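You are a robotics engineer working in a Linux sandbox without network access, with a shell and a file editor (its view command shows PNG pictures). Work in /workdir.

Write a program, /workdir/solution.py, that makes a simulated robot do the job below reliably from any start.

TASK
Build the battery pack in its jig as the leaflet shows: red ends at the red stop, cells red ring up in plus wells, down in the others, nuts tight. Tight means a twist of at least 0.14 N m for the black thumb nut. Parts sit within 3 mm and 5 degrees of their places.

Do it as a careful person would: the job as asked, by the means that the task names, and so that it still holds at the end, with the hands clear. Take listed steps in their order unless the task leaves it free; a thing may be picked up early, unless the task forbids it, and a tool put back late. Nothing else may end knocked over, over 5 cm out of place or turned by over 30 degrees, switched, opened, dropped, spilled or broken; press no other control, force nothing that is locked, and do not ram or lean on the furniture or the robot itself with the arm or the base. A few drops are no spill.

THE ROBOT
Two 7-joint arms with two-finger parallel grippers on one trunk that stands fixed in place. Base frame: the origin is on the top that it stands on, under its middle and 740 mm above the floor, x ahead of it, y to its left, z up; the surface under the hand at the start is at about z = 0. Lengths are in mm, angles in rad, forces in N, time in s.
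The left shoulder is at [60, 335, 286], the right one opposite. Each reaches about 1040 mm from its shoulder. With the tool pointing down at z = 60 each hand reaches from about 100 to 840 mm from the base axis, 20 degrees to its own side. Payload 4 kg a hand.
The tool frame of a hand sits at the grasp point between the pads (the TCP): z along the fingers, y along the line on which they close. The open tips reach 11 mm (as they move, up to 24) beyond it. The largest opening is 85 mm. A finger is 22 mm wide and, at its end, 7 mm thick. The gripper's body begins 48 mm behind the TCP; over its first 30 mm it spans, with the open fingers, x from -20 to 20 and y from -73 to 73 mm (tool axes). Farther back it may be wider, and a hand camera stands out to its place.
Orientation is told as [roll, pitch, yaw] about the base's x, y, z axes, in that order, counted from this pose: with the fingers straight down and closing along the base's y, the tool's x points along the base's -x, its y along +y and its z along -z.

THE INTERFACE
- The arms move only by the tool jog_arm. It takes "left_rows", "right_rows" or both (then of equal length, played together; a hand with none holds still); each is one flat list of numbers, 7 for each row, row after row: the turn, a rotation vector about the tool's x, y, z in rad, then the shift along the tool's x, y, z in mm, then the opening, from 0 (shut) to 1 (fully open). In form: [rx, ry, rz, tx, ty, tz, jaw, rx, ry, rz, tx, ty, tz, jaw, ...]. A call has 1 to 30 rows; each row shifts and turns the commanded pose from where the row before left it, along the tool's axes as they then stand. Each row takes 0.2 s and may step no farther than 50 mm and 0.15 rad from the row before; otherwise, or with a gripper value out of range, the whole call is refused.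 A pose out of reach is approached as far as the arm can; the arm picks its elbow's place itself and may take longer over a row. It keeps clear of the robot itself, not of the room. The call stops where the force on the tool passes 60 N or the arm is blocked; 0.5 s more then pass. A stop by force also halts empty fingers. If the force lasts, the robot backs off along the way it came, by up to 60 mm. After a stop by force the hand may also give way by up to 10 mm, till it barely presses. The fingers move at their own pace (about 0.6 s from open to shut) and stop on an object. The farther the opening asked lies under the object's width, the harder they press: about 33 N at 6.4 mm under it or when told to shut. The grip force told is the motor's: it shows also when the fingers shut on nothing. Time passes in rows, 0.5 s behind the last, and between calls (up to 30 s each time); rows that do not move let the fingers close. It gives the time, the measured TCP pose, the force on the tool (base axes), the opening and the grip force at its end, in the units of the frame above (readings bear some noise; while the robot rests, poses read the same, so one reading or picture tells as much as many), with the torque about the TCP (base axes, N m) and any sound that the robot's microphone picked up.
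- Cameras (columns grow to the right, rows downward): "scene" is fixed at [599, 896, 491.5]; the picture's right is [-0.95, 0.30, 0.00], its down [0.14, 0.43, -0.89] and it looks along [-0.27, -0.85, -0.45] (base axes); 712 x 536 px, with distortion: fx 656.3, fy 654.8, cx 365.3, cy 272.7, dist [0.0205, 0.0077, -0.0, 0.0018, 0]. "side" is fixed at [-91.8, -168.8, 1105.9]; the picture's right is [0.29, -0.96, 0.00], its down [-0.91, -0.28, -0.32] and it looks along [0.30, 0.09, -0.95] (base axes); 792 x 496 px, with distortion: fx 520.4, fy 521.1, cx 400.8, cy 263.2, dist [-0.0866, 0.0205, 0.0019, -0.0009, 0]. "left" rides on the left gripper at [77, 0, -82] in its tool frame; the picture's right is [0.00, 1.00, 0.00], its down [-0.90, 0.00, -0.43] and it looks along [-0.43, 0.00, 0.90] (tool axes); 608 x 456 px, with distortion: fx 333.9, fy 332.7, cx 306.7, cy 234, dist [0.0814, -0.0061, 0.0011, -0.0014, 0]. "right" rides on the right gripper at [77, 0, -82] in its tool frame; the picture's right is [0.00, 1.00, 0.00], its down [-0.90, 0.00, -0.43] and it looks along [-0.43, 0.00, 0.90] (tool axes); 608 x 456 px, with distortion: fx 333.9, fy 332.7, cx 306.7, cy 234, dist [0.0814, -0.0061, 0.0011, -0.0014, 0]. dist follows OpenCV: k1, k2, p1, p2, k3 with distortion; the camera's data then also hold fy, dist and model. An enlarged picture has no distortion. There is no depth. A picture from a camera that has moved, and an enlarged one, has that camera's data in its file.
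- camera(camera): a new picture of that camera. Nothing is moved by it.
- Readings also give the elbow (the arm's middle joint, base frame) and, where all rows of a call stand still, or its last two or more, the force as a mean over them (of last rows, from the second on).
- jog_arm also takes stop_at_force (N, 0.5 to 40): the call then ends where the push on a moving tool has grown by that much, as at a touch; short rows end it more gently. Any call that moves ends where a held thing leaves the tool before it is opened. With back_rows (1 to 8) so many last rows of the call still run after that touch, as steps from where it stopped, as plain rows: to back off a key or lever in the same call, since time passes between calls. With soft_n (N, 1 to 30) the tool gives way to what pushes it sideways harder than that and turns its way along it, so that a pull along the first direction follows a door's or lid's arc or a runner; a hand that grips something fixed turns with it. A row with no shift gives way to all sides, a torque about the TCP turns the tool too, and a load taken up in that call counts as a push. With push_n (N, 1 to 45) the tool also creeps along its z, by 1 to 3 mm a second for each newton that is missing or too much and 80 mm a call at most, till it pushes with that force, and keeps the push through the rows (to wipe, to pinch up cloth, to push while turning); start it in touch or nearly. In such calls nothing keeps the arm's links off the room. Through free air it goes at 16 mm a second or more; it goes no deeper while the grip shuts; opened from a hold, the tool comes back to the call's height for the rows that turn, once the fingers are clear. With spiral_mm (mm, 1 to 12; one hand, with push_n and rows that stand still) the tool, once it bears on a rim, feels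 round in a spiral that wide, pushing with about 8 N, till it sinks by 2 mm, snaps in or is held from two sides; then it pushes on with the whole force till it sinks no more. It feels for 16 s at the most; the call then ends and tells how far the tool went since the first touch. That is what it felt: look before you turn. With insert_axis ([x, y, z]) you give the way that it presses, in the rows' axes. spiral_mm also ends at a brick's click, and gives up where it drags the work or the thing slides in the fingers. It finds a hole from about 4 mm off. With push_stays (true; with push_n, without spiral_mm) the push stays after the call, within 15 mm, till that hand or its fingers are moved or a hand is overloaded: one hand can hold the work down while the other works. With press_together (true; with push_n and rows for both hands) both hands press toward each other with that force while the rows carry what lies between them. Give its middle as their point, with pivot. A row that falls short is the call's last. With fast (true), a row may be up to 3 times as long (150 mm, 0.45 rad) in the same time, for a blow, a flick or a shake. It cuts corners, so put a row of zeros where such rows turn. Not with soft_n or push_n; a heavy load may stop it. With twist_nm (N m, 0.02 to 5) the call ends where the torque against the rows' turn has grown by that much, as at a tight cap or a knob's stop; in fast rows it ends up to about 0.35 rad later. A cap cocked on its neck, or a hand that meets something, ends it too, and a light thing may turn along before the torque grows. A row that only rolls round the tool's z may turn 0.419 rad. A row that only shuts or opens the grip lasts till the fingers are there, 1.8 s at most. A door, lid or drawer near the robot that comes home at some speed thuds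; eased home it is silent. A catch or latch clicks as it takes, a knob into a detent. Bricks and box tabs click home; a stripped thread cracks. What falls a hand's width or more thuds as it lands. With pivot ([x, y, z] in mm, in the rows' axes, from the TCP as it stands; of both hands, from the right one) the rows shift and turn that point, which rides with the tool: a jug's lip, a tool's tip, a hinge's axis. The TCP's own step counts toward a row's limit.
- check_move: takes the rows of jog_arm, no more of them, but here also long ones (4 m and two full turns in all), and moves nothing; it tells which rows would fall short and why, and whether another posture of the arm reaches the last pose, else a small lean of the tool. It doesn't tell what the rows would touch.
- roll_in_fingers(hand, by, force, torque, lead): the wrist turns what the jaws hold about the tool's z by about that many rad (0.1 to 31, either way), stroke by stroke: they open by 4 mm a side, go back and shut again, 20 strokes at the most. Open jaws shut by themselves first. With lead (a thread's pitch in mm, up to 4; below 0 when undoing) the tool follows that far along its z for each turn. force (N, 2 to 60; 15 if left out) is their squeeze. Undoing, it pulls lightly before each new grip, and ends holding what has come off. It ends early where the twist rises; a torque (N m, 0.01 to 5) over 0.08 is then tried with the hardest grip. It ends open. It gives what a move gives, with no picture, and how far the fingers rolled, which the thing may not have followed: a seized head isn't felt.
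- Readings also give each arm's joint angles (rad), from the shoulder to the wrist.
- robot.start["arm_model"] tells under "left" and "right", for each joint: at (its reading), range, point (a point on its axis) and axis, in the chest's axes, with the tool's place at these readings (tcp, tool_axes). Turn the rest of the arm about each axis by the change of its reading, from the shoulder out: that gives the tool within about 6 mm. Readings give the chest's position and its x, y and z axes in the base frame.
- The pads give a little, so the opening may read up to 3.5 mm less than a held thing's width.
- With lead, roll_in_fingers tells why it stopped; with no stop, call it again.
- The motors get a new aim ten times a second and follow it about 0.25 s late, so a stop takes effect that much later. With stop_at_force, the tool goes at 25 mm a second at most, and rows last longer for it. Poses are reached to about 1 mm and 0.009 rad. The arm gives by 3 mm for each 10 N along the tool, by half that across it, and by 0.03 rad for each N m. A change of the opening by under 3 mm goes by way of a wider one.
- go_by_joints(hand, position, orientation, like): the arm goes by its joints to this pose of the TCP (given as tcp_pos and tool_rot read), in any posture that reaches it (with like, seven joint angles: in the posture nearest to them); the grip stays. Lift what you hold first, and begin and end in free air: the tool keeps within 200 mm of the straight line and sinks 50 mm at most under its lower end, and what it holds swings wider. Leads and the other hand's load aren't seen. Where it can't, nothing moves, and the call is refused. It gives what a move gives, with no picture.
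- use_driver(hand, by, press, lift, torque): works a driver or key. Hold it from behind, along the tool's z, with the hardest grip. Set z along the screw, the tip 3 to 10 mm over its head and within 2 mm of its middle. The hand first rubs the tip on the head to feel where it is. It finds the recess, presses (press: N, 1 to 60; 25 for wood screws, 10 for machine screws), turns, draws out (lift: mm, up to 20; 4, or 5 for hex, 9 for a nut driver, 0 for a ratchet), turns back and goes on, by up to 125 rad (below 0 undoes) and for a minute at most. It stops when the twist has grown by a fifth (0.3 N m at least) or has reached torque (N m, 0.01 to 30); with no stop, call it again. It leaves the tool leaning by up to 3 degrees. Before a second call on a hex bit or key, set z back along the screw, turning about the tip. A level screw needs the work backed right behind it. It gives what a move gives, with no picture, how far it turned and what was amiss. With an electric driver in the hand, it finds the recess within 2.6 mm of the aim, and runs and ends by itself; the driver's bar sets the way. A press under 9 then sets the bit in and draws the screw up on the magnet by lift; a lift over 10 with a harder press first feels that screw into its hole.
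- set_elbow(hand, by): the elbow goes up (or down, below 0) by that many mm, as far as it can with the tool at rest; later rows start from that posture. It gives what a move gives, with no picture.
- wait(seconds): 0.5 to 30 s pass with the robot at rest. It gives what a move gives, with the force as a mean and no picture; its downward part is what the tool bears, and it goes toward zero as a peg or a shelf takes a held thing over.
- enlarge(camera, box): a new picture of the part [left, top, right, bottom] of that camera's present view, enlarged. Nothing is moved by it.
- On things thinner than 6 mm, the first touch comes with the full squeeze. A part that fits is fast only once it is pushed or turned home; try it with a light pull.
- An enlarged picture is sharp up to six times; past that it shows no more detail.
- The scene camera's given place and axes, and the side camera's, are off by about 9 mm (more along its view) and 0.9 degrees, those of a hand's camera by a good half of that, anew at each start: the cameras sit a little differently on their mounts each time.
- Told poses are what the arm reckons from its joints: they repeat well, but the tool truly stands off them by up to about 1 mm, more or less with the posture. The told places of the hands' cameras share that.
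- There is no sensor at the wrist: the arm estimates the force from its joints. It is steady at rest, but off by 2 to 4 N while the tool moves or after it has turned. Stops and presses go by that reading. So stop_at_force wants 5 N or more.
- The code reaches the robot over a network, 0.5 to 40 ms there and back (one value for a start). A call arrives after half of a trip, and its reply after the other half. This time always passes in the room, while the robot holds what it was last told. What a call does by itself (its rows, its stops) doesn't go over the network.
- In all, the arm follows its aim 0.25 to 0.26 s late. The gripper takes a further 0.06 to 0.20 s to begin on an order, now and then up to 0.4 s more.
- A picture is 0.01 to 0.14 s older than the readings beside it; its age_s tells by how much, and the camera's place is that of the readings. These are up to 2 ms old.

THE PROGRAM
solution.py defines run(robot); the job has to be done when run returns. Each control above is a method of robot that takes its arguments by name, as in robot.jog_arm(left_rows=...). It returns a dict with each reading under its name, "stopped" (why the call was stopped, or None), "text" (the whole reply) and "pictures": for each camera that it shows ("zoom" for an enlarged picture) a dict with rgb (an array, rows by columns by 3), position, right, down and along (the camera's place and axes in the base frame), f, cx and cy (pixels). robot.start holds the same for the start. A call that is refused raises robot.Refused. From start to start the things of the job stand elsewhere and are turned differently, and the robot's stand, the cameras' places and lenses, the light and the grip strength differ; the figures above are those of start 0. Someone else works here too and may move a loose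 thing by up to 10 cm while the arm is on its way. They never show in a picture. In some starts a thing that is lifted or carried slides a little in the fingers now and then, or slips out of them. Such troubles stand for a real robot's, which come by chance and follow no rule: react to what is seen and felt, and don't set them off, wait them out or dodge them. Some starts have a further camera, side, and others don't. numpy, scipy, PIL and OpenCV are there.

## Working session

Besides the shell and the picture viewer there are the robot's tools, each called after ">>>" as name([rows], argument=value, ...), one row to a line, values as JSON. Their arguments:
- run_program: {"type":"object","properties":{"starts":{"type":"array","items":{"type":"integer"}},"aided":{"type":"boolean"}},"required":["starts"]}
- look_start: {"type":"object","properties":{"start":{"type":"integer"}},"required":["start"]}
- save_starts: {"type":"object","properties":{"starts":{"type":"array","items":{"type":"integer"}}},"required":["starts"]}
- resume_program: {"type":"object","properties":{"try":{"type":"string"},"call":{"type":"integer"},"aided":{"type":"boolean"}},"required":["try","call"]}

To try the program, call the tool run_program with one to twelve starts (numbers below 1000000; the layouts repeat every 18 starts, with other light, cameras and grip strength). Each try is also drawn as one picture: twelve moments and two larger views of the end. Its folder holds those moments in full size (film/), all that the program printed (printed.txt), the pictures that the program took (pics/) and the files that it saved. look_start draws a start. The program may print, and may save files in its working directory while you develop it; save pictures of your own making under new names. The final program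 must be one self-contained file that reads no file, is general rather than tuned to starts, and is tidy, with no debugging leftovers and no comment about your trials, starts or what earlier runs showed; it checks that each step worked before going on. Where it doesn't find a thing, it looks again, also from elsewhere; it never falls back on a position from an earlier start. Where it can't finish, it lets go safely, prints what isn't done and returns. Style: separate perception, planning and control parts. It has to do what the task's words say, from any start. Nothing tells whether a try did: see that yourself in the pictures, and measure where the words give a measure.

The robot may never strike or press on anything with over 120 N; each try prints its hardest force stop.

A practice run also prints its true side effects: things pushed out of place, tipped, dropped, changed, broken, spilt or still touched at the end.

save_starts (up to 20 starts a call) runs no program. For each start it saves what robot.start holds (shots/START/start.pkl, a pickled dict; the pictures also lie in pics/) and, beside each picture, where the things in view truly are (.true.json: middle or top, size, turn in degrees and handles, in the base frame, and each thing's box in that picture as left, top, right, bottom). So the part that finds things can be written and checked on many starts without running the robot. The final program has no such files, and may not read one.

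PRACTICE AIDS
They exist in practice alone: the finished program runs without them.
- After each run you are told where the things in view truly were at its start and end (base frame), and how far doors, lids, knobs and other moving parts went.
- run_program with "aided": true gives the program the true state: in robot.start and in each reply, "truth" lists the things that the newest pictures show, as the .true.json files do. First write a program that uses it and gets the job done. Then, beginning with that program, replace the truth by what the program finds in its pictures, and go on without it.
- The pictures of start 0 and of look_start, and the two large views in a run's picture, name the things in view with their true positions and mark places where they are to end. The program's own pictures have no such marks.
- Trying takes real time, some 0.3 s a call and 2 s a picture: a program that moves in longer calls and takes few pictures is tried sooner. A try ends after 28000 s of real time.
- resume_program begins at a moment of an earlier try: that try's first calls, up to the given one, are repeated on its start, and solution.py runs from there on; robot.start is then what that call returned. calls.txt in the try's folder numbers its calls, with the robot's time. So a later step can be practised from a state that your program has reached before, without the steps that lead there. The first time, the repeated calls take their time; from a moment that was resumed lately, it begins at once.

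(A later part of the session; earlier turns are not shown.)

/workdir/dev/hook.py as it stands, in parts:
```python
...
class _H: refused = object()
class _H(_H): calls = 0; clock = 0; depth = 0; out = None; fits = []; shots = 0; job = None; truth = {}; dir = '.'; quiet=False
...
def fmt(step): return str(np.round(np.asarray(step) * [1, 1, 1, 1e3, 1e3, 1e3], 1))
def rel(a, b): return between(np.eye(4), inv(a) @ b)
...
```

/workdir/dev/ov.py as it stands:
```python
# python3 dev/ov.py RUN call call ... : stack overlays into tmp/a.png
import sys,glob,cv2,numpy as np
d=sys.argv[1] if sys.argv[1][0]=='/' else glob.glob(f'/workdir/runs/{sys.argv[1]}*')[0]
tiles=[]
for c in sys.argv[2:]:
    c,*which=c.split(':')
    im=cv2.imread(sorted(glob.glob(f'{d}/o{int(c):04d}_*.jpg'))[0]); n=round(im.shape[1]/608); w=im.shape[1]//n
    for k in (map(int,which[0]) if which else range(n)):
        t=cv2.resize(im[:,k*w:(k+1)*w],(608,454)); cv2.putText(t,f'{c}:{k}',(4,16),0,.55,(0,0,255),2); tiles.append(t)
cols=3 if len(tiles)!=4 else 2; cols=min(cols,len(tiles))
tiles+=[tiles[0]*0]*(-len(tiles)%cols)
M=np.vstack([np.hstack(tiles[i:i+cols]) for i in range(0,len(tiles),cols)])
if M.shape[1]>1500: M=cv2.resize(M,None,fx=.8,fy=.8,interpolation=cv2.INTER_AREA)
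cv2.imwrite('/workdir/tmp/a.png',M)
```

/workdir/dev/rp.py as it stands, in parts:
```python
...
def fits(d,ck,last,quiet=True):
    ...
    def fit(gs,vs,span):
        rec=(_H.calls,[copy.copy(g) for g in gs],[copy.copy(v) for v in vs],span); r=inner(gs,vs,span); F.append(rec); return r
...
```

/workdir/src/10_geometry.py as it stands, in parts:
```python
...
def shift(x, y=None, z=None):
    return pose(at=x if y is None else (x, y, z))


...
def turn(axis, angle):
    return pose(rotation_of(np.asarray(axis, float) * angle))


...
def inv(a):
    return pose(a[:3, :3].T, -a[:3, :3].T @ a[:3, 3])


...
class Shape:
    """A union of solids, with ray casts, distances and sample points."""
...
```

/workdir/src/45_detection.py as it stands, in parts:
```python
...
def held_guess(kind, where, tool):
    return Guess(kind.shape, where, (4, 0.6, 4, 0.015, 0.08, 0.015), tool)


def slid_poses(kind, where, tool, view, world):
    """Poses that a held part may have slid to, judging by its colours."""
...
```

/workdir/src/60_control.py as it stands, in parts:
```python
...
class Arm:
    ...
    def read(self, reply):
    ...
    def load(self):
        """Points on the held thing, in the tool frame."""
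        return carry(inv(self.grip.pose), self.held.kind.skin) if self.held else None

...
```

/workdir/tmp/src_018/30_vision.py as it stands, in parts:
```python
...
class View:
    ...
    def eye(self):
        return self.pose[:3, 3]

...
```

>>> run_program(starts=[23,25])

```text
start 23: the program ran to its end; ended at 1757 s after 888 calls; force stops 0; side effects: none; picture: runs/021_start23/film.png
truly, at the start (base frame, mm): cell case middle [832.0, 208.0, 59.0], turned 37.0 degrees; white cell frame middle [795.0, 83.0, 15.0], turned -5.0 degrees; green balance board middle [789.0, 11.0, 23.0], turned 175.0 degrees; blue pack cover middle [548.0, -97.0, 10.0], turned 175.0 degrees; red-ringed cell middle [128.0, 21.0, 41.0], turned 2.0 degrees; red-ringed cell middle [189.0, 1.0, 41.0], turned 16.0 degrees; red-ringed cell middle [269.0, -8.0, 41.0], turned -118.0 degrees; red-ringed cell middle [161.0, 167.0, 35.0], turned 54.0 degrees; red-ringed cell middle [170.0, 68.0, 41.0], turned 16.0 degrees; red-ringed cell middle [242.0, 194.0, 35.0], turned -107.0 degrees; orange cell link middle [70.0, 247.0, 7.0], turned -50.0 degrees; orange cell link middle [289.0, -171.0, 10.0], turned 127.0 degrees; orange cell link middle [550.0, 146.0, 7.0], turned 116.0 degrees; black thumb nut middle [113.0, -74.0, 12.0], turned -137.0 degrees; black thumb nut middle [206.0, -82.0, 12.0], turned 41.0 degrees; leaflet middle [503.0, 343.0, 133.0], turned 9.0 degrees
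truly, at the end (base frame, mm): cell case middle [510.0, 60.0, 62.0], turned 0.0 degrees; white cell frame middle [510.0, 60.0, 77.0], turned 0.0 degrees; green balance board middle [510.0, 60.0, 101.0], turned 0.0 degrees; blue pack cover middle [510.0, 60.0, 99.0], turned 180.0 degrees; red-ringed cell middle [447.0, 60.0, 47.0], turned -64.0 degrees; red-ringed cell middle [547.0, 60.0, 47.0], turned -68.0 degrees; red-ringed cell middle [573.0, 60.0, 47.0], turned -168.0 degrees; red-ringed cell middle [472.0, 61.0, 47.0], turned 11.0 degrees; red-ringed cell middle [497.0, 60.0, 47.0], turned -30.0 degrees; red-ringed cell middle [522.0, 60.0, 47.0], turned -132.0 degrees; orange cell link middle [460.0, 60.0, 89.0], turned 180.0 degrees; orange cell link middle [560.0, 60.0, 89.0], turned 0.0 degrees; black thumb nut middle [426.0, 60.0, 115.0], turned -40.0 degrees; black thumb nut middle [594.0, 60.0, 114.0], turned 70.0 degrees; leaflet middle [503.0, 343.0, 133.0], turned 9.0 degrees
the case in the jig: the cell case is not where it was
a cell, ring up, in well 1: the cell is not where it was
the frame: the cell frame lies otherwise than it seemed
link 1: the cell link is not where it was
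the balance board: the balance board is not where it was
the cover: the pack cover is not where it was
the nut at the red end: the thumb nut is not where it was
the nut at the white end: the fingers did not shut on the thumb nut
the nut at the white end: the thumb nut is not where it was
UNDONE [] clock 1757.3

start 25: the program ran to its end; ended at 1654 s after 929 calls; force stops 0; side effects: none; picture: runs/021_start25/film.png
truly, at the start (base frame, mm): cell case middle [493.0, -315.0, 60.0], turned -93.0 degrees; white cell frame middle [421.0, -311.0, 15.0], turned -93.0 degrees; green balance board middle [349.0, -308.0, 23.0], turned 87.0 degrees; blue pack cover middle [220.0, -221.0, 15.0], turned -176.0 degrees; red-ringed cell middle [410.0, 384.0, 41.0], turned -152.0 degrees; red-ringed cell middle [385.0, 283.0, 41.0], turned -99.0 degrees; red-ringed cell middle [425.0, 229.0, 41.0], turned 66.0 degrees; red-ringed cell middle [620.0, 254.0, 35.0], turned -79.0 degrees; red-ringed cell middle [454.0, 273.0, 41.0], turned -99.0 degrees; red-ringed cell middle [575.0, 234.0, 35.0], turned -104.0 degrees; orange cell link middle [244.0, 263.0, 13.0], turned -149.0 degrees; orange cell link middle [371.0, 15.0, 15.0], turned -63.0 degrees; orange cell link middle [64.0, 140.0, 7.0], turned 85.0 degrees; black thumb nut middle [309.0, 339.0, 12.0], turned -90.0 degrees; black thumb nut middle [214.0, 62.0, 6.0], turned -48.0 degrees; cell holder middle [350.0, 289.0, 11.0], turned -99.0 degrees
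truly, at the end (base frame, mm): cell case middle [360.0, -10.0, 62.0], turned -90.0 degrees; white cell frame middle [360.0, -10.0, 77.0], turned -90.0 degrees; green balance board middle [360.0, -10.0, 101.0], turned -90.0 degrees; blue pack cover middle [360.0, -10.0, 99.0], turned -91.0 degrees; red-ringed cell middle [360.0, -47.0, 47.0], turned -95.0 degrees; red-ringed cell middle [360.0, 53.0, 47.0], turned 117.0 degrees; red-ringed cell middle [360.0, 28.0, 47.0], turned 12.0 degrees; red-ringed cell middle [360.0, 3.0, 47.0], turned -13.0 degrees; red-ringed cell middle [360.0, -72.0, 47.0], turned -146.0 degrees; red-ringed cell middle [360.0, -22.0, 47.0], turned 168.0 degrees; orange cell link middle [360.0, -9.0, 89.0], turned -90.0 degrees; orange cell link middle [360.0, -59.0, 89.0], turned -90.0 degrees; orange cell link middle [360.0, 41.0, 89.0], turned -90.0 degrees; black thumb nut middle [360.0, 74.0, 114.0], turned -96.0 degrees; black thumb nut middle [360.0, -94.0, 115.0], turned -39.0 degrees
the case in the jig: the cell case lies otherwise than it seemed
the case in the jig: the cell case is not seen clearly over its place
the case in the jig: the cell case is not seen clearly over its place
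the case in the jig: the cell case has slid in the fingers
the case in the jig: the cell case slipped from the right hand
a cell, ring up, in well 1: the cell is not where it was
a cell, ring down, in well 6: the cell slipped from the left hand
the frame: the cell frame lies otherwise than it seemed
link 1: the cell link is not where it was
the balance board: the balance board is not where it was
the cover: the pack cover is not where it was
the nut at the red end: the thumb nut is not where it was
UNDONE [] clock 1653.6
```

```bash
cd /workdir; python3 dev/odd.py 021 | cut -c1-230
```

```text
== 021_start23
      find
61 103  FAKE cell case@[891.7 227.6 27.1]^4 truly [833. 205. 27.] 
      case:l/28
65 142 (check_target) fit sup 0.08/28 [-0.5 0.4 -0. 6. 17.7 -4.6] cam [ 0. -0. 0. -0. -0. -0.] 
65 142  SETBACK the cell case is not where it was | check_target < pick < fetch | pick cell case@[891.7 227.6  27.1]^4 left[885. 227.  48.]/28 op54
      find case:l/13 >
111 208  FAKE cell@[214.3 70.9 41. ]^0 truly [270. -8. 41.] 
      cell:r
115 221  SETBACK the cell is not where it was | check_target < pick < fetch | pick cell@[214.3  70.9  41. ]^0 right[214.  71.  76.]/0 op43
      cell:r > cell:r > cell:r >
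237 377  height over seat 2.6 [ 1.3 -0.7 -0.4] 
      cell:r/15 H > cell:r/15 H > cell:r/15 H >
442 767  FAKE cell frame@[809.4 58.9 15.6]^0 truly [795. 82. 16.] 
      frame:l/15
447 776 (check_target) fit sup 0.32/86 [ 0.5 -0.1 0. 0. 0. -2.3] cam [-0. 0. -0. 0. -0. 0.] 
447 776  SETBACK the cell frame lies otherwise than it seemed | renewed < pick < fetch | pick cell frame@[809.4  58.9  15.6]^0 left[808.  59.  40.]/15 op46
      frame:l/15 >
487 825  FAKE cell link@[585.5 193.6 6.5]^0 truly [551. 146. 6.] 
      link:l
490 833 (check_target) fit sup 0.61/14 [ 0.4 0.9 0. 0. -0. -2.2] cam [-0. -0. -0. -0. -0. 0.] 
490 833  SETBACK the cell link is not where it was | check_target < pick < fetch | pick cell link@[585.5 193.6   6.5]^0 left[585. 194.  31.]/0 op34
      link:l > link^16:l/16
548 913 (check_grip) fit sup 0.82/103 [ -1.1 3. -7.6 187.1 97.3 11.2] cam [-0. -0. 0. -0. 0. 0.] 
      > link:r/30 >
615 1014  FAKE balance board@[777.6 49.8 19.6]^0 truly [788. 11. 20.] 
      board:l/15
619 1025  SETBACK the balance board is not where it was | check_target < pick < fetch | pick balance board@[777.6  49.8  19.6]^0 left[777.  49.  38.]/15 op54
      board:l/15 >
658 1076  FAKE pack cover@[ 504.3 -108.4 14. ]^0 truly [549. -97. 14.] 
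      cover:r
662 1091  SETBACK the pack cover is not where it was | check_target < pick < fetch | pick pack cover@[ 504.3 -108.4   14. ]^0 right[ 504. -108.   29.]/0 op
      cover:r >
701 1134  FAKE thumb nut@[ 240.7 -172.6 11.2]^0 truly [206. -82. 11.] 
      nut:l
706 1144 (check_target) fit sup 0.19/20 [ 2.5 -0.5 -0. 58.3 -0.7 2.3] cam [-0. 0. 0. -0. 0. 0.] 
706 1144  SETBACK the thumb nut is not where it was | check_target < pick < fetch | pick thumb nut@[ 240.7 -172.6   11.2]^0 left[ 241. -173.   32.]/0 op42
      find nut:l >
746 1190  height over seat 3.9 [0.4 0.8 0.7] 
748 1258  ! roll_in_fingers None {'fingers rolled': 15.01} 
749 1327  ! roll_in_fingers None {'fingers rolled': 15.01} 
      nut^17:l
772 1358  SETBACK the fingers did not shut on the thumb nut | grip < grip < pick < fetch | pick thumb nut@[115.3 -73.7  14.9]^17 left[111. -78.  37.]/8 op42
      nut:l
778 1377 (check_target) fit sup 0.07/7 [-0.3 -0.1 -0. 0. 0. 0. ] cam [ 0. 0. 0. -0. 0. -0.] 
778 1377  SETBACK the thumb nut is not where it was | check_target < pick < fetch | pick thumb nut@[113.2 -73.6  11.1]^0 left[113. -74.  32.]/0 op42
      find nut:l >
827 1444  height over seat 3.6 [-0.5 0.4 -1.1] 
829 1506  ! roll_in_fingers None {'fingers rolled': 15.01} 
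830 1566  ! roll_in_fingers None {'fingers rolled': 14.486} 
      T
849 1641  ! roll_in_fingers the twist at the wrist rose to the torque asked for {'fingers rolled': 8.168} 
      T
865 1716  ! roll_in_fingers the twist at the wrist rose to the torque asked for {'fingers rolled': 6.929} 
      T
881 1748  ! roll_in_fingers the twist at the wrist rose to the torque asked for {'fingers rolled': 0.297} 
888 1757  END [] cpu 397 
== 021_start25
      find link:r DOWN
88 154  FAKE cell case@[ 552.6 -292.9 28.3]^0 truly [ 493. -316. 28.] 
      case:r
92 157 (check_target) fit sup 0.39/114 [ 0.4 -0.3 -0. -3.3 -6.6 -3.5] cam [-0. 0. 0. -0. 0. -0.] 
92 157  SETBACK the cell case lies otherwise than it seemed | renewed < pick < fetch | pick cell case@[ 552.6 -292.9   28.3]^0 right[ 553. -293.   46.]/0 op5
      case:r
96 162 (check_target) fit sup 0.57/178 [-0.1 -0.1 0. -0.3 -0.1 -0. ] cam [ 0. 0. -0. 0.1 0. 0. ] 
108 176 (check_grip) fit sup 0.43/129 [-0.4 -0.3 0.3 -6.1 -2.7 -9.9] cam [ 0. -0. -0. -0. -0. 0.] 
      >
113 187 (check_grip) fit sup 0.51/153 [ 1.1 -0.8 -0.6 -15.7 -6.3 4. ] cam [-0. 0. 0. 0. 0. -0.] 
118 190 (sight_slot) fit sup 0.44/302 [ 1.1 -1.3 -1.3 -14.2 8.9 16.1] sup 0.89/285 [-0.1 -0.2 0.1 -1.3 -0.4 -0.7] cam [ 2. -0.2 0.7 0.6 -1.6 0.7] 
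118 190  SETBACK the cell case is not seen clearly over its place | sight_slot < align < insert < deliver | insert right[360. -10.  49.]/0 op40 the case in the jig
      >
124 207 (check_grip) fit sup 0.50/135 [ 0.2 -2. -3.2 -11.9 -6. -4.6] cam [-0. 0. 0. -0. 0. -0.] 
129 210 (sight_slot) fit sup 0.46/311 [ 0.3 0.2 -0.4 -1.5 12.1 10.3] sup 0.87/283 [-0. 0.4 0. -0.7 -0.8 -0.4] cam [ 1.7 0.3 0.4 -0.4 -1.8 -0.8] 
129 210  SETBACK the cell case is not seen clearly over its place | sight_slot < align < insert < deliver | insert right[360. -10.  49.]/0 op40 the case in the jig
      >
136 235 (check_grip) fit sup 0.60/188 [-0. -1. -0.8 11.9 0.4 -5.4] cam [ 0. 0. 0. 0. -0. 0.] 
136 235  SETBACK the cell case has slid in the fingers | insert < deliver | insert right[361. -10.  52.]/3 op40 the case in the jig
      DOWN
140 242  ! jog_arm stopped in row 3 (right hand): the held thing left the tool } 
140 242  SETBACK the cell case slipped from the right hand | after < rows < jog < move < set_down < deliver | set_down right[192. -26.  43.]/3 op46
      find case^90:r/15
162 276 (check_grip) fit sup 0.49/150 [-5.3 2.2 -7.6 48. 63.9 17.5] cam [ 0. 0. 0. 0. -0. -0.] 
      H
166 291 (check_grip) fit sup 0.86/257 [ 4.7 -0.6 -1.7 -35.1 -58. -46.1] cam [-0. -0. -0. 0. 0. -0.] 
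      >
200 338  FAKE cell@[520. 312.8 35.2]^0 truly [575. 234. 35.] 
      cell:l
204 345 (check_target) fit sup 0.60/49 [ 1.4 2.7 0. -33.3 -12.4 -10.1] cam [-0. -0. -0. -0. 0. 0.] 
204 345  SETBACK the cell is not where it was | check_target < pick < fetch | pick cell@[520.  312.8  35.2]^0 left[520. 313.  70.]/0 op43
      cell:l > cell:l > cell:l > cell:l H > cell:l H > cell:l H
465 690  ! go_by_joints stopped (left hand): the held thing left the tool } 
465 690  SETBACK the cell slipped from the left hand | after < swing_to < <genexpr> < travel < hand_over < deliver | hand_over left[501.  71. 280.]/89 op37
      find cell:r
478 712 (check_again) fit sup 0.59/277 [-0.1 -0. -0. -0.8 0.5 -0. ] cam [ 0.1 -0.1 0.1 -0.3 -0.2 0.1] 
      H >
527 782  FAKE cell frame@[ 435.4 -334.2 15.6]^0 truly [ 421. -311. 16.] 
      frame:r
531 787 (check_target) fit sup 0.37/99 [-0.3 0.2 0. -0. 0. -4.5] cam [ 0. -0. -0. 0. -0. 0.] 
531 787  SETBACK the cell frame lies otherwise than it seemed | renewed < pick < fetch | pick cell frame@[ 435.4 -334.2   15.6]^0 right[ 435. -334.   33.]/0 op
      frame:r >
572 838  FAKE cell link@[516.6 -74.3 6.1]^0 truly [481. -40. 6.] 
      link:r
576 846  SETBACK the cell link is not where it was | check_target < pick < fetch | pick cell link@[516.6 -74.3   6.1]^0 right[517. -74.  31.]/0 op34
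      link:r > link:r > link:r >
699 994  FAKE balance board@[ 384.3 -259.8 19.8]^0 truly [ 349. -307. 20.] 
      board:r
702 998  SETBACK the balance board is not where it was | check_target < pick < fetch | pick balance board@[ 384.3 -259.8   19.8]^0 right[ 388. -236.   36.]/0
      board:l >
742 1054  FAKE pack cover@[ 208.4 -181.6 18.6]^3 truly [ 219. -220. 19.] 
      cover:l
746 1062  SETBACK the pack cover is not where it was | check_target < pick < fetch | pick pack cover@[ 208.4 -181.6   18.6]^3 left[ 208. -182.   33.]/3 op6
      cover:l >
785 1106  FAKE thumb nut@[171.1 49.9 5.4]^0 truly [216. 61. 5.] 
      nut:r
790 1120  SETBACK the thumb nut is not where it was | check_target < pick < fetch | pick thumb nut@[171.1  49.9   5.4]^0 right[171.  50.  27.]/0 op42
      nut:r >
822 1156  height over seat 3.3 [ 0.1 -0.8 -1. ] 
824 1219  ! roll_in_fingers None {'fingers rolled': 15.01} 
825 1280  ! roll_in_fingers None {'fingers rolled': 14.661} 
      nut:r >
867 1334  height over seat 3.3 [-0.9 1.5 0.7] 
869 1396  ! roll_in_fingers None {'fingers rolled': 15.01} 
870 1456  ! roll_in_fingers None {'fingers rolled': 14.137} 
      T
889 1544  ! roll_in_fingers it turns too hard, or the strokes slip, at about 0.19 N m {'fingers rolled': 10.263} 
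890 1555  ! roll_in_fingers the twist at the wrist rose to the torque asked for {'fingers rolled': 0.035} 
      T
906 1612  ! roll_in_fingers the twist at the wrist rose to the torque asked for {'fingers rolled': 4.904} 
      T
921 1642  ! roll_in_fingers the twist at the wrist rose to the torque asked for {'fingers rolled': 0.384} 
929 1654  END [] cpu 179 
```

```bash
cd /workdir && awk '$1>=84 && $1<=196' runs/021_start25/log.txt | cut -c1-170 | grep -v "^ *\. " | head -75; python3 dev/ov.py 021_start25 96 99 108 113 118 136 && echo ok
```

```text
  88    154  FAKE cell case@[ 552.6 -292.9   28.3]^0 truly [ 493. -316.   28.]
  88    154  pick cell case@[ 552.6 -292.9   28.3]^0 right[ 553. -293.   46.]/0 op54
  89    156   check_target right cell case@[ 552.6 -292.9   28.3]^0
  92    157      fit sup 0.39/114 [ 0.4 -0.3 -0.  -3.3 -6.6 -3.5] cam [-0.  0.  0. -0.  0. -0.]
  92    157      -> cell case@[ 502.  -318.    28.2]^0
  92    157  SETBACK the cell case lies otherwise than it seemed | renewed < pick < fetch
  92    157  pick cell case@[ 502.  -318.    28.2]^0 right[ 502. -318.   46.]/0 op54
  93    161   check_target right cell case@[ 502.  -318.    28.2]^0
  96    162      fit sup 0.57/178 [-0.1 -0.1  0.  -0.3 -0.1 -0. ] cam [ 0.   0.  -0.   0.1  0.   0. ]
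  96    162      -> cell case@[ 496.  -316.2   28.2]^0
  97    165   check_again right cell case@[ 496.  -316.2   28.2]^0 
  99    166      fit sup 0.69/466 [-0.1  0.3  0.3 -0.6  0.9  7. ] cam [-0.   0.1 -0.3  0.5 -0.1  0.2]
  99    166      -> cell case@[ 495.1 -316.    28.4]^0
 103    171      shut 32.5 of 32.0
 106    175   check_grip right
 108    176      fit sup 0.43/129 [-0.4 -0.3  0.3 -6.1 -2.7 -9.9] cam [ 0. -0. -0. -0. -0.  0.]
 108    176  insert right[360. -10.  49.]/0 op40 the case in the jig
 109    180   post_observer right[360. -10.  49.]/0 op40 the case in the jig
 111    186      -> left 
 111    186   check_grip right
 113    187      fit sup 0.51/153 [  1.1  -0.8  -0.6 -15.7  -6.3   4. ] cam [-0.  0.  0.  0.  0. -0.]
 114    188   sight_slot right left the case in the jig
 118    190      fit sup 0.44/302 [  1.1  -1.3  -1.3 -14.2   8.9  16.1] sup 0.89/285 [-0.1 -0.2  0.1 -1.3 -0.4 -0.7] cam [ 2.  -0.2  0.7  0.6 -1.6  0.7]
 118    190  SETBACK the cell case is not seen clearly over its place | sight_slot < align < insert < deliver
 119    197  insert right[360. -10.  49.]/0 op40 the case in the jig
 121    202   post_observer right[360. -10.  49.]/0 op40 the case in the jig
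 122    206      -> left 
 122    206   check_grip right
 124    207      fit sup 0.50/135 [  0.2  -2.   -3.2 -11.9  -6.   -4.6] cam [-0.  0.  0. -0.  0. -0.]
 125    208   sight_slot right left the case in the jig
 129    210      fit sup 0.46/311 [ 0.3  0.2 -0.4 -1.5 12.1 10.3] sup 0.87/283 [-0.   0.4  0.  -0.7 -0.8 -0.4] cam [ 1.7  0.3  0.4 -0.4 -1.8 -0.8]
 129    210  SETBACK the cell case is not seen clearly over its place | sight_slot < align < insert < deliver
 132    226  insert right[361. -10.  52.]/3 op40 the case in the jig
 133    230   post_observer right[361. -10.  52.]/3 op40 the case in the jig
 134    234      -> left 
 134    234   check_grip right
 136    235      fit sup 0.60/188 [-0.  -1.  -0.8 11.9  0.4 -5.4] cam [ 0.  0.  0.  0. -0.  0.]
 136    235  SETBACK the cell case has slid in the fingers | insert < deliver
 136    235  set_down right[192. -26.  43.]/3 op46
 140    242     ! jog_arm stopped in row 3 (right hand): the held thing left the tool; the commanded pose is now the measured one {}
 140    242  SETBACK the cell case slipped from the right hand | after < rows < jog < move < set_down < deliver
 142    246  find cell case,pack cover,cell frame,balance board,cell,cell link,thumb nut
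 146    256  pick cell case@[174.2 -66.7  16. ]^90 right[156. -52.  37.]/15 op58
 147    262   check_target right cell case@[174.2 -66.7  16. ]^90
 150    263      fit sup 0.92/334 [-0.4  0.4  0.2 -0.2  0.5  0.2] cam [ 0.  -0.  -0.2 -0.1 -0.2  0. ]
 150    263      -> cell case@[174.7 -65.3  16.2]^90
 151    265   check_again right cell case@[174.7 -65.3  16.2]^90 
 153    266      fit sup 0.89/682 [ 0.2  0.1  0.5 -0.1  1.   1.1] cam [-0.1 -0.  -0.4 -0.2 -0.4 -0.2]
 153    266      -> cell case@[174.8 -65.3  16.5]^90
 157    272      shut 35.9 of 36.0
 160    275   check_grip right
 162    276      fit sup 0.49/150 [-5.3  2.2 -7.6 48.  63.9 17.5] cam [ 0.  0.  0.  0. -0. -0.]
 162    276  hand_over right[488. -46. 252.]/65 op52
 164    290   check_grip right
 166    291      fit sup 0.86/257 [  4.7  -0.6  -1.7 -35.1 -58.  -46.1] cam [-0. -0. -0.  0.  0. -0.]
 166    291   sight_handover right left
 169    293      fit sup 0.93/607 [-0.1  0.   0.1 -1.7  3.7 -7.8] cam [0.4 0.9 0.9 3.  3.  0.4]
 169    293      -> [ 497.8  -48.7  209.  -224.  1187.5 1577.3] 
 173    299      shut 31.9 of 32.0
 176    302  insert left[360. -35.  48.]/0 op40 the case in the jig
 178    316   post_observer left[360. -35.  48.]/0 op40 the case in the jig
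 179    319      -> right 
 179    319   check_grip left
 181    320      fit sup 0.86/214 [  0.2  -2.   -1.4 -21.7  -7.1   2.1] cam [-0.  0.  0.  0.  0.  0.]
 182    322   sight_slot left right the case in the jig
 186    324      fit sup 0.93/722 [-0.  -0.1 -0.1 -6.  -0.7  1.2] sup 0.95/336 [-1.   0.2 -0.4  1.8 -1.6 -1. ] cam [-2.2 -0.3  0.5  0.8 -5.  -0.2]
 187    326   sight_slot left right the case in the jig
 190    327      fit sup 0.93/697 [-0.1 -0.1  0.1  0.6 -0.8  1.5] sup 0.82/310 [ 0.  -0.  -0.6  1.7 -1.1  0.7] cam [-1.6 -0.4 -0.3  1.5 -2.1  0.2]
 191    328   lower left the case in the jig False
 192    332      ! jog_arm stopped in row 16 (left hand): the force on the tool changed by as much as was asked; the commanded pose now lies on the row's line, as far alo
 192    332      height over seat 1.1 [ 1.1 -1.7  2. ]
ok
```

View /workdir/tmp/a.png

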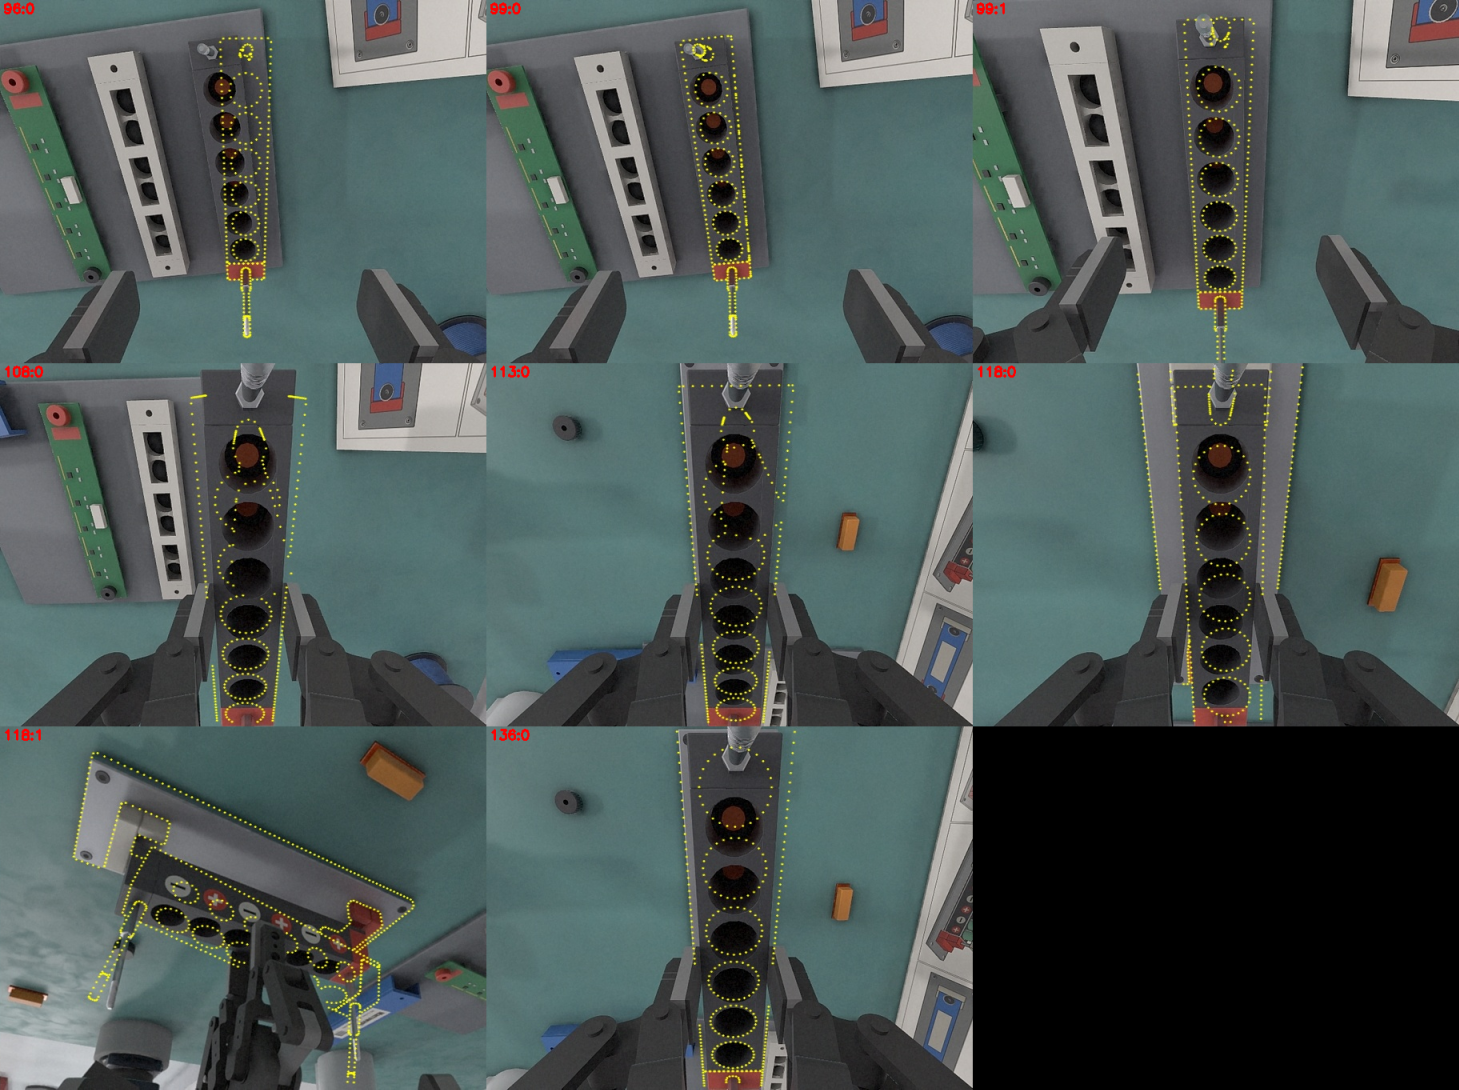

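```bash
cd /workdir && cat dev/rp.py; echo ------; cat dev/replay.py; echo -----; sed -n '/^class Guess/,$p' src/30_vision.py | head -150
```

```text
# helpers: exec(open('dev/rp.py').read()); F=fits(run,ck,last) -> list of (call, guesses, views, before, cams, span)
import sys
LIB=1
exec(open('/workdir/dev/replay.py').read())
def fits(d,ck,last,quiet=True):
    d=glob.glob(f'/workdir/runs/{d}*')[0] if not d.startswith('/') else d
    job=opened(d,ck,last); F=[]; inner=_G['fit']
    if quiet: _H.out=open('/dev/null','w')
    def fit(gs,vs,span):
        rec=(_H.calls,[copy.copy(g) for g in gs],[copy.copy(v) for v in vs],span); r=inner(gs,vs,span); F.append(rec); return r
    _G['fit']=fit
    if ck:
        def once(): del job.scout.survey
        job.scout.survey=once
    try: job.run()
    except Done: pass
    _G['fit']=inner; _H.out=sys.stdout
    return job,F
def again(rec,span=None,times=1,mod=None,pick=None):
    n,gs,vs,sp=rec; gs=[copy.copy(g) for g in gs]; vs=[copy.copy(v) for v in (vs if pick is None else [vs[i] for i in pick])]
    if mod: mod(gs,vs)
    for _ in range(times): cov=_fit(gs,vs,span or sp)
    return gs,vs,cov
------
# offline replay of a recorded run from a checkpoint: python3 dev/replay.py RUNDIR CK [LASTCALL]
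import glob,sys,os
for f in sorted(glob.glob('/workdir/src/*.py'))+['/workdir/dev/hook.py']: exec(compile(open(f).read(),f,'exec'))
class Done(BaseException): pass
class Tape(Proxy):
    class Refused(Exception): pass
    def __init__(s,d,at,last=10**9):
        s.f=open(d+'/calls.pkl','rb'); s.last=last
        while True:
            n,name,k,r=pickle.load(s.f)
            if not isinstance(r,str): s.start=r
            if n>=at: break
        s.start=_unpack(s.start); _H.calls=at
    def __getattr__(s,name):
        def call(**k):
            try: n,nm,kk,r=pickle.load(s.f)
            except EOFError: raise Done
            if nm!=name or n>s.last: log('TAPE ENDS',n,nm,'asked',name); raise Done
            _H.calls=n
            if isinstance(r,str): raise s.Refused(r)
            _note(name,k,r); return _unpack(r)
        return call
def opened(d,at,last=10**9):
    os.makedirs('/workdir/tmp/rp',exist_ok=True); _H.dir='/workdir/tmp/rp'; _H.out=sys.stdout; _H.listed=at>0
    t=Tape(d,at,last); job=restore(f'{d}/ck{at:04d}.pkl',t) if at else Job(t); _H.job=job
    return job
if 'LIB' not in globals():
    job=opened(sys.argv[1],*map(int,sys.argv[2:4]))
    if int(sys.argv[2]):
        def once(): del job.scout.survey
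        job.scout.survey=once
    try: job.run()
    except Done: log('done')
-----
class Guess:
    """A shape's pose to be fitted, with its spread along and about the axes of frame."""
    shape: Shape
    pose: np.ndarray
    spread: tuple
    frame: np.ndarray = field(default_factory=lambda: np.eye(4))
    support: float = 0.0
    count: int = 0
    doubt: np.ndarray = None


def visible_edges(view, guess, others):
    """Edge points of a guess that show as a change of colour: points, normals, colours on both sides."""
    shape, where = guess.shape, guess.pose
    scale = view.scale(where[:3, 3])
    points, tangents = shape.edges(carry(inv(where), view.eye), max(0.8, 6 / scale))
    world = carry(where, points)
    pixels = view.project(world)
    keep = view.holds(pixels, 4)
    points, tangents, world, pixels = points[keep], tangents[keep], world[keep], pixels[keep]
    normals = unit(view.project(world + tangents @ where[:3, :3].T * 0.1) - pixels)[:, ::-1] * [1, -1]
    ranges = np.linalg.norm(world - view.eye, axis=1)
    palette = np.r_[shape.colours, -1]
    sides = [view.cast(shape, where, pixels + normals * step) for step in (-0.3, 0.3, -2.0, 2.0)]
    colours = [palette[index] for _, index in sides]
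    nearest = np.minimum(sides[0][0], sides[1][0])
    slant = np.linalg.norm(np.cross(view.rays(pixels) @ where[:3, :3], tangents), axis=1).clip(0.3)
    keep = (np.abs(nearest - ranges) * slant < 0.3 + 3 / scale + 3 / math.sqrt(scale)) & (colours[0] != colours[1])
    keep &= (colours[0] == colours[2]) & (colours[1] == colours[3])
    keep &= view.blockers.cast(view.eye, view.rays(pixels), 0.8)[0] > ranges - 1
    for other in others:
        keep &= view.cast(other.shape, other.pose, pixels)[0] > ranges - 1
    return points[keep], normals[keep], colours[0][keep], colours[1][keep]


def find_edges(view, pixels, normals, before, after, span):
    """Searches along each normal for the edge between two colours (-1: any but the other one)."""
    step = max(0.5, span / 14)
    pad = math.ceil(2.0 / step) if step < 1.5 else 2
    count = math.ceil(span / step) + pad + 1
    offsets = np.arange(-count, count + 1) * step
    line = pixels[:, None] + offsets[:, None] * normals[:, None]
    image = view.blurred(0.7 if step < 1.5 else 1.5)
    profile = 0
    for aside in (-1.5, 0, 1.5):
        spots = (line + aside * (normals[:, None, ::-1] * [1, -1])).astype(np.float32)
        profile = profile + cv2.remap(image, spots, None, cv2.INTER_CUBIC, borderMode=cv2.BORDER_REPLICATE) / 3
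    slope = np.linalg.norm(profile[:, 2:] - profile[:, :-2], axis=2) / min(2 * step, 2.0)
    slope = np.pad(slope, ((0, 0), (1, 1)))
    odds = colour_odds(profile)
    odds[..., ORANGE] = odds[..., COPPER] = odds[..., ORANGE] + odds[..., COPPER]
    odds[..., DARK] += 0.3 * odds[..., GREY]
    odds[..., GREY] += 0.3 * (odds[..., DARK] + odds[..., WHITE])
    odds[..., OTHER] = 0.5
    rows = np.arange(len(pixels))

    def fits(colour, opposite):
        own = odds[rows, :, np.where(colour < 0, opposite, colour)]
        return np.clip(np.where(colour[:, None] < 0, 1 - own, own), 0, 1) + 0.08

    inner = slice(pad, -pad)
    peak = (slope >= np.roll(slope, 1, 1)) & (slope >= np.roll(slope, -1, 1)) & (slope > 1.3)
    agree = fits(before, after)[:, :-2 * pad] * fits(after, before)[:, 2 * pad:]
    score = (peak * np.sqrt(slope))[:, inner] * agree * np.exp(-0.7 * (offsets[inner] / span) ** 2)
    best = score.argmax(1) + pad
    left, top, right = (slope[rows, best + k] for k in (-1, 0, 1))
    found = offsets[best] + step * 0.5 * (left - right) / np.minimum(left - 2 * top + right, -1e-6)
    trust = np.minimum(1, top / 4) * np.minimum(1, 4 * agree[rows, best - pad]) * (score.max(1) > 0)
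    return pixels + found[:, None] * normals, trust


def fit(guesses, views, span):
    """Moves the guesses, and within their wobble the cameras, until the shapes' edges lie on the
    pictures' edges. Span is how far off, in mm, the edges may lie to begin with."""
    stations = list(dict.fromkeys(view.station for view in views))
    anchors = [next(v for v in views if v.station == s) for s in stations]
    movers = guesses + anchors
    priors = [m.pose.copy() for m in movers]
    weights = [np.kron(np.eye(2), g.frame[:3, :3].T) / np.array(g.spread)[:, None] for g in guesses]
    weights += [np.diag(1 / np.repeat(view.wobble, 3)) for view in anchors]
    size = 6 * len(movers)
    spans = [span / 2.2 ** k for k in range(6) if span / 2.2 ** k > 0.35] + [0.3, 0.3]
    for span in spans:
        matches = []
        for (g, guess), view in itertools.product(enumerate(guesses), views):
            points, normals, before, after = visible_edges(view, guess, [o for o in guesses if o is not guess])
            if len(points) >= 6:
                scale = view.scale(guess.pose[:3, 3])
                reach = max(2.0, span * scale)
                edges, trust = find_edges(view, view.project(carry(guess.pose, points)), normals, before, after, reach)
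                noise = math.hypot(0.3, 0.06 * scale, 0.1 * reach) * math.sqrt(max(1, len(points) / 40))
                matches.append((g, view, points, normals, edges, trust, reach, noise))
        for softness in (1.0, 0.5, 0.3, 0.25):
            normal, pull = np.zeros((size, size)), np.zeros(size)
            tally = np.zeros((len(guesses), 2))
            for m, (mover, prior, weight) in enumerate(zip(movers, priors, weights)):
                block = slice(6 * m, 6 * m + 6)
                normal[block, block] = weight.T @ weight
                pull[block] = normal[block, block] @ between(mover.pose, prior)
            for g, view, points, normals, edges, trust, reach, noise in matches:
                world = carry(guesses[g].pose, points)
                local = carry(inv(view.pose), world)
                miss = ((edges - view.project(world)) * normals).sum(1)
                slant = normals * view.focal / local[:, 2:]
                slant = np.c_[slant, -(slant * local[:, :2]).sum(1) / local[:, 2]] @ view.pose[:3, :3].T
                rows = np.c_[slant, np.cross(world - guesses[g].pose[:3, 3], slant),
                             -slant, -np.cross(world - view.eye, slant)]
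                share = trust / (1 + (miss / (softness * reach)) ** 2) ** 2 / noise ** 2
                index = np.r_[6 * g + np.arange(6), 6 * (len(guesses) + stations.index(view.station)) + np.arange(6)]
                normal[np.ix_(index, index)] += rows.T @ (rows * share[:, None])
                pull[index] += rows.T @ (share * miss)
                tally[g] += ((np.abs(miss) < 0.6 * reach) & (trust > 0.15)).sum(), len(miss)
            steps = np.linalg.solve(normal, pull).reshape(-1, 6)
            for guess, step in zip(guesses, steps):
                guess.pose = moved(guess.pose, step)
            for view in views:
                view.pose = moved(view.pose, steps[len(guesses) + stations.index(view.station)])
    doubt = np.linalg.inv(normal)
    for g, guess in enumerate(guesses):
        guess.count = int(tally[g, 0])
        guess.support = tally[g, 0] / max(tally[g, 1], 16)
        guess.doubt = np.sqrt(np.diag(doubt)[6 * g:6 * g + 6])
    return doubt


def camera_mount(pairs):
    """How a hand's camera sits off its told place, from pairs of a whole view and close views of the open fingers."""
    wholes, closes = [whole for whole, _ in pairs], [view for _, views in pairs for view in views]
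    best = 0.0, np.eye(4)
    for start, coarse in itertools.product((0, 4, -4), (True, False)):
        camera = shift(0, 0, start) @ CAMERA if coarse else shift(0, 0, start or 2) @ CAMERA @ best[1]
        for views, span in ((wholes, 10.0), (closes, 2.0))[not coarse:]:
            for view in views:
                view.pose, view.station, view.wobble = camera, None, (7, 0.01)
            fingers = Guess(OPEN_FINGERS, np.eye(4), (1e-3,) * 3 + (1e-6,) * 3)
            fit([fingers], views, span)
            camera = views[0].pose
        best = max(best, (fingers.support, inv(CAMERA) @ camera), key=lambda found: found[0])
    return best
```

```bash
cd /workdir && rm dev/fake; cat > tmp/r1.py <<'P'
exec(open('dev/rp.py').read())
import pickle
HELD=[]
_lh=locate_held
def locate_held(part,tool,view,world):
    HELD.append((_H.calls,copy.copy(part),tool,copy.copy(view),world)); return _lh(part,tool,view,world)
job,F=fits('021_start25',92,136)
for n,part,tool,view,world in HELD:
    view.wobble, view.blockers = (0.05, 0.0002), Shape(view.robot)
    R=[]
    for x,z,a in itertools.product((-8,0,8),(0,8,16),(-0.3,-0.2,-0.1,0,0.1,0.2,0.3)):
        g=held_guess(part.kind,tool@shift(x,0,z)@turn(Y,a)@inv(tool)@part.pose,tool); fit([g],[view],4.0); R.append((g.support,g.count,(x,z,a),g.pose))
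    R.sort(key=lambda r:-r[0])
    print(n,'prior',fmt(rel(np.eye(4),inv(part.pose)@tool)))
    for s,c,st,p in R[:4]: print('    %.2f %d'%(s,c),st,fmt(rel(np.eye(4),inv(tool)@p@inv(part.pose)@tool)))
    print('   slid',[fmt(rel(np.eye(4),inv(tool)@p@inv(part.pose)@tool)) for p in slid_poses(part.kind,part.pose,tool,view,world)])
P
OMP_NUM_THREADS=1 timeout 500 python3 tmp/r1.py 2>&1 | tail -40
```

```text
the case in the jig: the cell case is not seen clearly over its place
the case in the jig: the cell case is not seen clearly over its place
108 prior [  -0.3    0.    40.9    0.  3141.6    0. ]
    0.95 314 (0, 16, -0.1) [  0.6   0.6  15.3  -1.  -11.2   0.8]
    0.95 314 (0, 16, 0) [  0.6   0.6  15.3  -1.  -11.1   0.8]
    0.72 229 (0, 8, 0) [  0.9   0.3  14.2  -6.8 -37.4   5.4]
    0.69 218 (8, 8, 0) [ 3.7 -0.  11.4  0.1 12.  -4. ]
   slid ['[  3.  -0.  -6.  -0. -90.   0.]', '[-15.  -0.   9.   0. 180.  -0.]', '[-9.  0.  3.  0. 90. -0.]']
113 prior [  -0.3   -0.    40.9    0.  3141.6    0. ]
    0.96 316 (0, 16, -0.1) [  0.5   0.4  15.1   0.2 -10.9   0.9]
    0.96 316 (0, 16, 0) [  0.5   0.4  15.1   0.3 -10.9   0.9]
    0.94 308 (0, 8, 0) [  0.4   0.4  15.   -0.2 -10.4   0.8]
    0.75 246 (8, 8, 0) [ 4.5 -0.4 10.3 -7.4 15.2 -5.8]
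   slid ['[ -6.   0.   9.   0. 180.  -0.]', '[-6.  0.  3.  0. 90. -0.]', '[-6.  0. -6. -0.  0.  0.]']
124 prior [  -0.3    0.    40.9    0.  3141.6    0. ]
    0.97 319 (0, 16, -0.1) [  0.5   0.5  14.9  -0.5 -11.4  -0.8]
    0.97 319 (0, 16, 0) [  0.5   0.5  14.9  -0.5 -11.3  -0.8]
    0.97 318 (0, 8, 0) [  0.5   0.5  14.9  -0.5 -11.2  -0.7]
    0.71 224 (8, 16, 0) [ 7.9  0.6 15.3 13.6 -9.6 -0.9]
   slid ['[-15.   0.   0.  -0.  90.   0.]', '[-15.   0.  15.  -0. 270.   0.]', '[ -6.   0.  15.  -0. 270.   0.]']
```

```bash
cd /workdir && awk '/^ 75[89]|^ 76|^ 77|^ 78|^ 79/{p=1} /^ 80/{p=0} p' runs/021_start23/log.txt | cut -c1-170 | head -70; grep -m1 WORLD runs/021_start23/log.txt | cut -c1-900; ls runs/021_start23 | grep "^o07[6-9]\|^ck07"
```

```text
 761   1348   check_target left thumb nut@[115.3 -73.7  14.9]^17
      . thumb nut@[113.4 -73.4  11.2]^0 sc 0.73 1 2.26
      . thumb nut@[111.5 -74.3  16.6]^120 sc 0.71 1 1.16
      . thumb nut@[113.4 -73.4  11.2]^0 sc 0.65 1 2.14
 764   1349      fit sup 0.76/79 [ -0.1   0.1   0.    0.1  -0.2 -67.2] cam [ 0.  -0.  -0.  -0.   0.1  0. ]
 764   1349      -> thumb nut@[113.4 -73.4  11.2]^0
 765   1350   check_again left thumb nut@[113.4 -73.4  11.2]^0 
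 767   1352      fit sup 0.78/176 [-0.   0.  -0.   0.2 -0.4 30.2] cam [ 0.1  0.1  0.1  0.2 -0.2  0. ]
 767   1352      -> thumb nut@[113.2 -73.6  11.1]^0
 772   1358      shut 41.4 of 20.0
 772   1358  SETBACK the fingers did not shut on the thumb nut | grip < grip < pick < fetch
 774   1365  pick thumb nut@[113.2 -73.6  11.1]^0 left[113. -74.  32.]/0 op42
 775   1376   check_target left thumb nut@[113.2 -73.6  11.1]^0
      . thumb nut@[114.8 -73.2  11.2]^0 sc -0.94 1 -1.49
 778   1377      fit sup 0.07/7 [-0.3 -0.1 -0.   0.   0.   0. ] cam [ 0.  0.  0. -0.  0. -0.]
 778   1377      -> thumb nut@[114.8 -73.2  11.2]^0
 778   1377  SETBACK the thumb nut is not where it was | check_target < pick < fetch
 778   1377  find cell case,pack cover,cell frame,balance board,cell,cell link,thumb nut
      . thumb nut@[ 164.6 -150.    11.3]^0 sc 0.88 1 2.6
      . thumb nut@[ 163.5 -148.6   17. ]^117 sc 0.87 1 1.59
      . thumb nut@[137.2 -11.4  15.5]^91 sc 0.13 2 0.6
 793   1396  pick thumb nut@[ 164.6 -150.    11.3]^0 left[ 165. -150.   32.]/0 op42
 795   1409   check_target left thumb nut@[ 164.6 -150.    11.3]^0
      . thumb nut@[ 161.8 -149.1   11.4]^0 sc 0.65 1 2.25
      . thumb nut@[ 162.5 -150.9   16.8]^124 sc 0.63 1 1.16
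      . thumb nut@[ 161.8 -149.1   11.4]^0 sc 0.61 1 2.21
 798   1410      fit sup 0.83/86 [ -0.6  -0.2   0.1   0.2   0.2 -30.7] cam [ 0.   0.  -0.1 -0.1 -0.1  0. ]
 798   1410      -> thumb nut@[ 161.8 -149.1   11.4]^0
 799   1411   check_again left thumb nut@[ 161.8 -149.1   11.4]^0 
  61    103  WORLD leaflet@[500.  338.   99.7]^0 bin@[-69.1 381.6  35. ]^0 cell holder@[197.8 -27.3   4.2]^0 parts holder@[794.5  46.2   2.5]^0 jig@[510.8  59.9   5.9]^0 cell case@[832.6 204.7  27.1]^4 pack cover@[548.8 -96.8  14. ]^0 cell frame@[794.8  82.3  15.6]^0 balance board@[788.2  11.3  21.1]^1 wire reel@[1069.   411.6   25.1]^0 cell@[243.9 195.1  35.1]^0 cell@[161.6 168.2  35.1]^0 cell@[269.6  -7.8  41. ]^0 cell@[129.3  21.4  40.7]^0 cell@[190.4   0.8  42.7]^0 cell@[171.4  68.   42.6]^1 cell link@[ 70.2 247.5   6.2]^0 cell link@[550.6 146.    6.5]^0 cell link@[ 289.  -171.1   16.3]^16 thumb nut@[113.9 -73.3  11.3]^0 thumb nut@[207.2 -81.6  11.4]^0 board rest@[788.6  11.   12. ]^0
ck0701.pkl
ck0706.pkl
ck0729.pkl
ck0757.pkl
ck0774.pkl
ck0778.pkl
o0764_check_target.jpg
o0767_check_again.jpg
o0778_check_target.jpg
o0798_check_target.jpg
```

```bash
cd /workdir && python3 - <<'P'
import pickle,cv2,numpy as np
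f=open('runs/021_start23/calls.pkl','rb'); ims=[]
while True:
    try: n,name,k,r=pickle.load(f)
    except EOFError: break
    if 764<=n<=778 and isinstance(r,dict):
        print(n,name,{q:(v if q!='left_rows' else np.round(v[-7:],2).tolist()+[len(v)//7]) for q,v in k.items() if q not in('like','box')},r.get('clock'),r.get('left_tcp_pos'),r.get('left_force'),r.get('left_gripper_width'),r.get('left_gripper_force'),r.get('stopped'),[(q,v) for q,v in r.items() if not q.startswith(('left','right','chest')) and q not in('pictures','text','stopped','clock')])
        for c,p in r['pictures'].items():
            if c in('zoom','left'): ims.append((n,cv2.imdecode(p['rgb'],1)[...,::-1]))
    if n>778: break
print([n for n,_ in ims])
T=[cv2.putText(cv2.resize(np.ascontiguousarray(i),(486,364)),str(n),(5,20),0,.7,(0,0,255),2) for n,i in ims][:9]
T+= [T[0]*0]*(-len(T)%3)
cv2.imwrite('tmp/a.png',np.vstack([np.hstack(T[i:i+3]) for i in range(0,len(T),3)]))
P
```

```text
764 enlarge {'camera': 'left'} None None None None None None [('4.80 times; it has an f, cx and cy of its own', '')]
765 jog_arm {'left_rows': [0.05, 0.08, 0.01, -5.8, 6.28, 26.34, 1.0, 3]} 1350.5 [114.8, -73.8, 89.7] [-4.3, 1.0, -4.2] 85.1 0.1 None []
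766 wait {'seconds': 0.5} 1351.5 [114.8, -73.9, 89.5] [-3.7, 1.1, -4.5] 85.1 0.0 None []
767 enlarge {'camera': 'left'} None None None None None None [('5.59 times; it has an f, cx and cy of its own', '')]
768 jog_arm {'left_rows': [0.0, 0.0, 0.0, 0.0, 0.0, 0.0, 0.49, 1]} 1353.1 [114.8, -73.9, 89.5] [-3.6, 1.2, -3.9] 41.4 0.1 None []
769 jog_arm {'left_rows': [-0.0, -0.0, 0.02, -7.88, 0.45, 30.19, 0.49, 1]} 1353.9 [113.7, -73.1, 58.0] [-1.7, 1.4, -3.6] 41.4 0.1 None []
770 jog_arm {'left_rows': [0.0, -0.0, -0.0, -1.15, -0.07, 3.78, 0.49, 6], 'stop_at_force': 10} 1355.6 [114.5, -73.4, 34.2] [-1.7, 1.3, 1.2] 41.4 0.0 None []
771 jog_arm {'left_rows': [0.0, 0.0, 0.0, 0.0, 0.0, 0.0, 0.0, 1]} 1356.8 [114.6, -73.5, 34.1] [-1.5, 1.2, 1.2] 0.0 24.1 None []
772 jog_arm {'left_rows': [0.0, 0.0, 0.0, 0.0, 0.0, 0.0, 0.49, 1]} 1357.9 [114.6, -73.5, 34.0] [-1.6, 1.5, 1.1] 41.4 0.0 None []
773 jog_arm {'left_rows': [0.0, 0.0, 0.0, 3.72, 0.0, -14.0, 0.49, 9], 'stop_at_force': 25} 1363.7 [115.0, -73.3, 165.0] [1.0, -1.6, -2.8] 41.4 0.0 None []
774 jog_arm {'left_rows': [0.0, 0.0, 0.0, 0.0, 0.0, 0.0, 1.0, 1]} 1364.8 [115.0, -73.3, 165.0] [0.7, -1.5, -2.8] 84.7 0.1 None []
775 go_by_joints {'hand': 'left', 'position': [112.98219434764033, -73.5799102163841, 166.58538735828557], 'orientation': [-0.00014691321189230777, 0.0004681745848820196, -2.965782835097578]} 1375.8 [113.0, -73.5, 166.6] [3.5, -2.4, 2.1] 84.7 0.1 None []
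776 wait {'seconds': 0.5} 1376.8 [113.0, -73.4, 166.5] [3.2, -2.7, 2.7] 84.7 0.0 None []
777 enlarge {'camera': 'left'} None None None None None None [('1.03 times; it has an f, cx and cy of its own', '')]
778 enlarge {'camera': 'left'} None None None None None None [('4.75 times; it has an f, cx and cy of its own', '')]
[764, 767, 777, 778]
```

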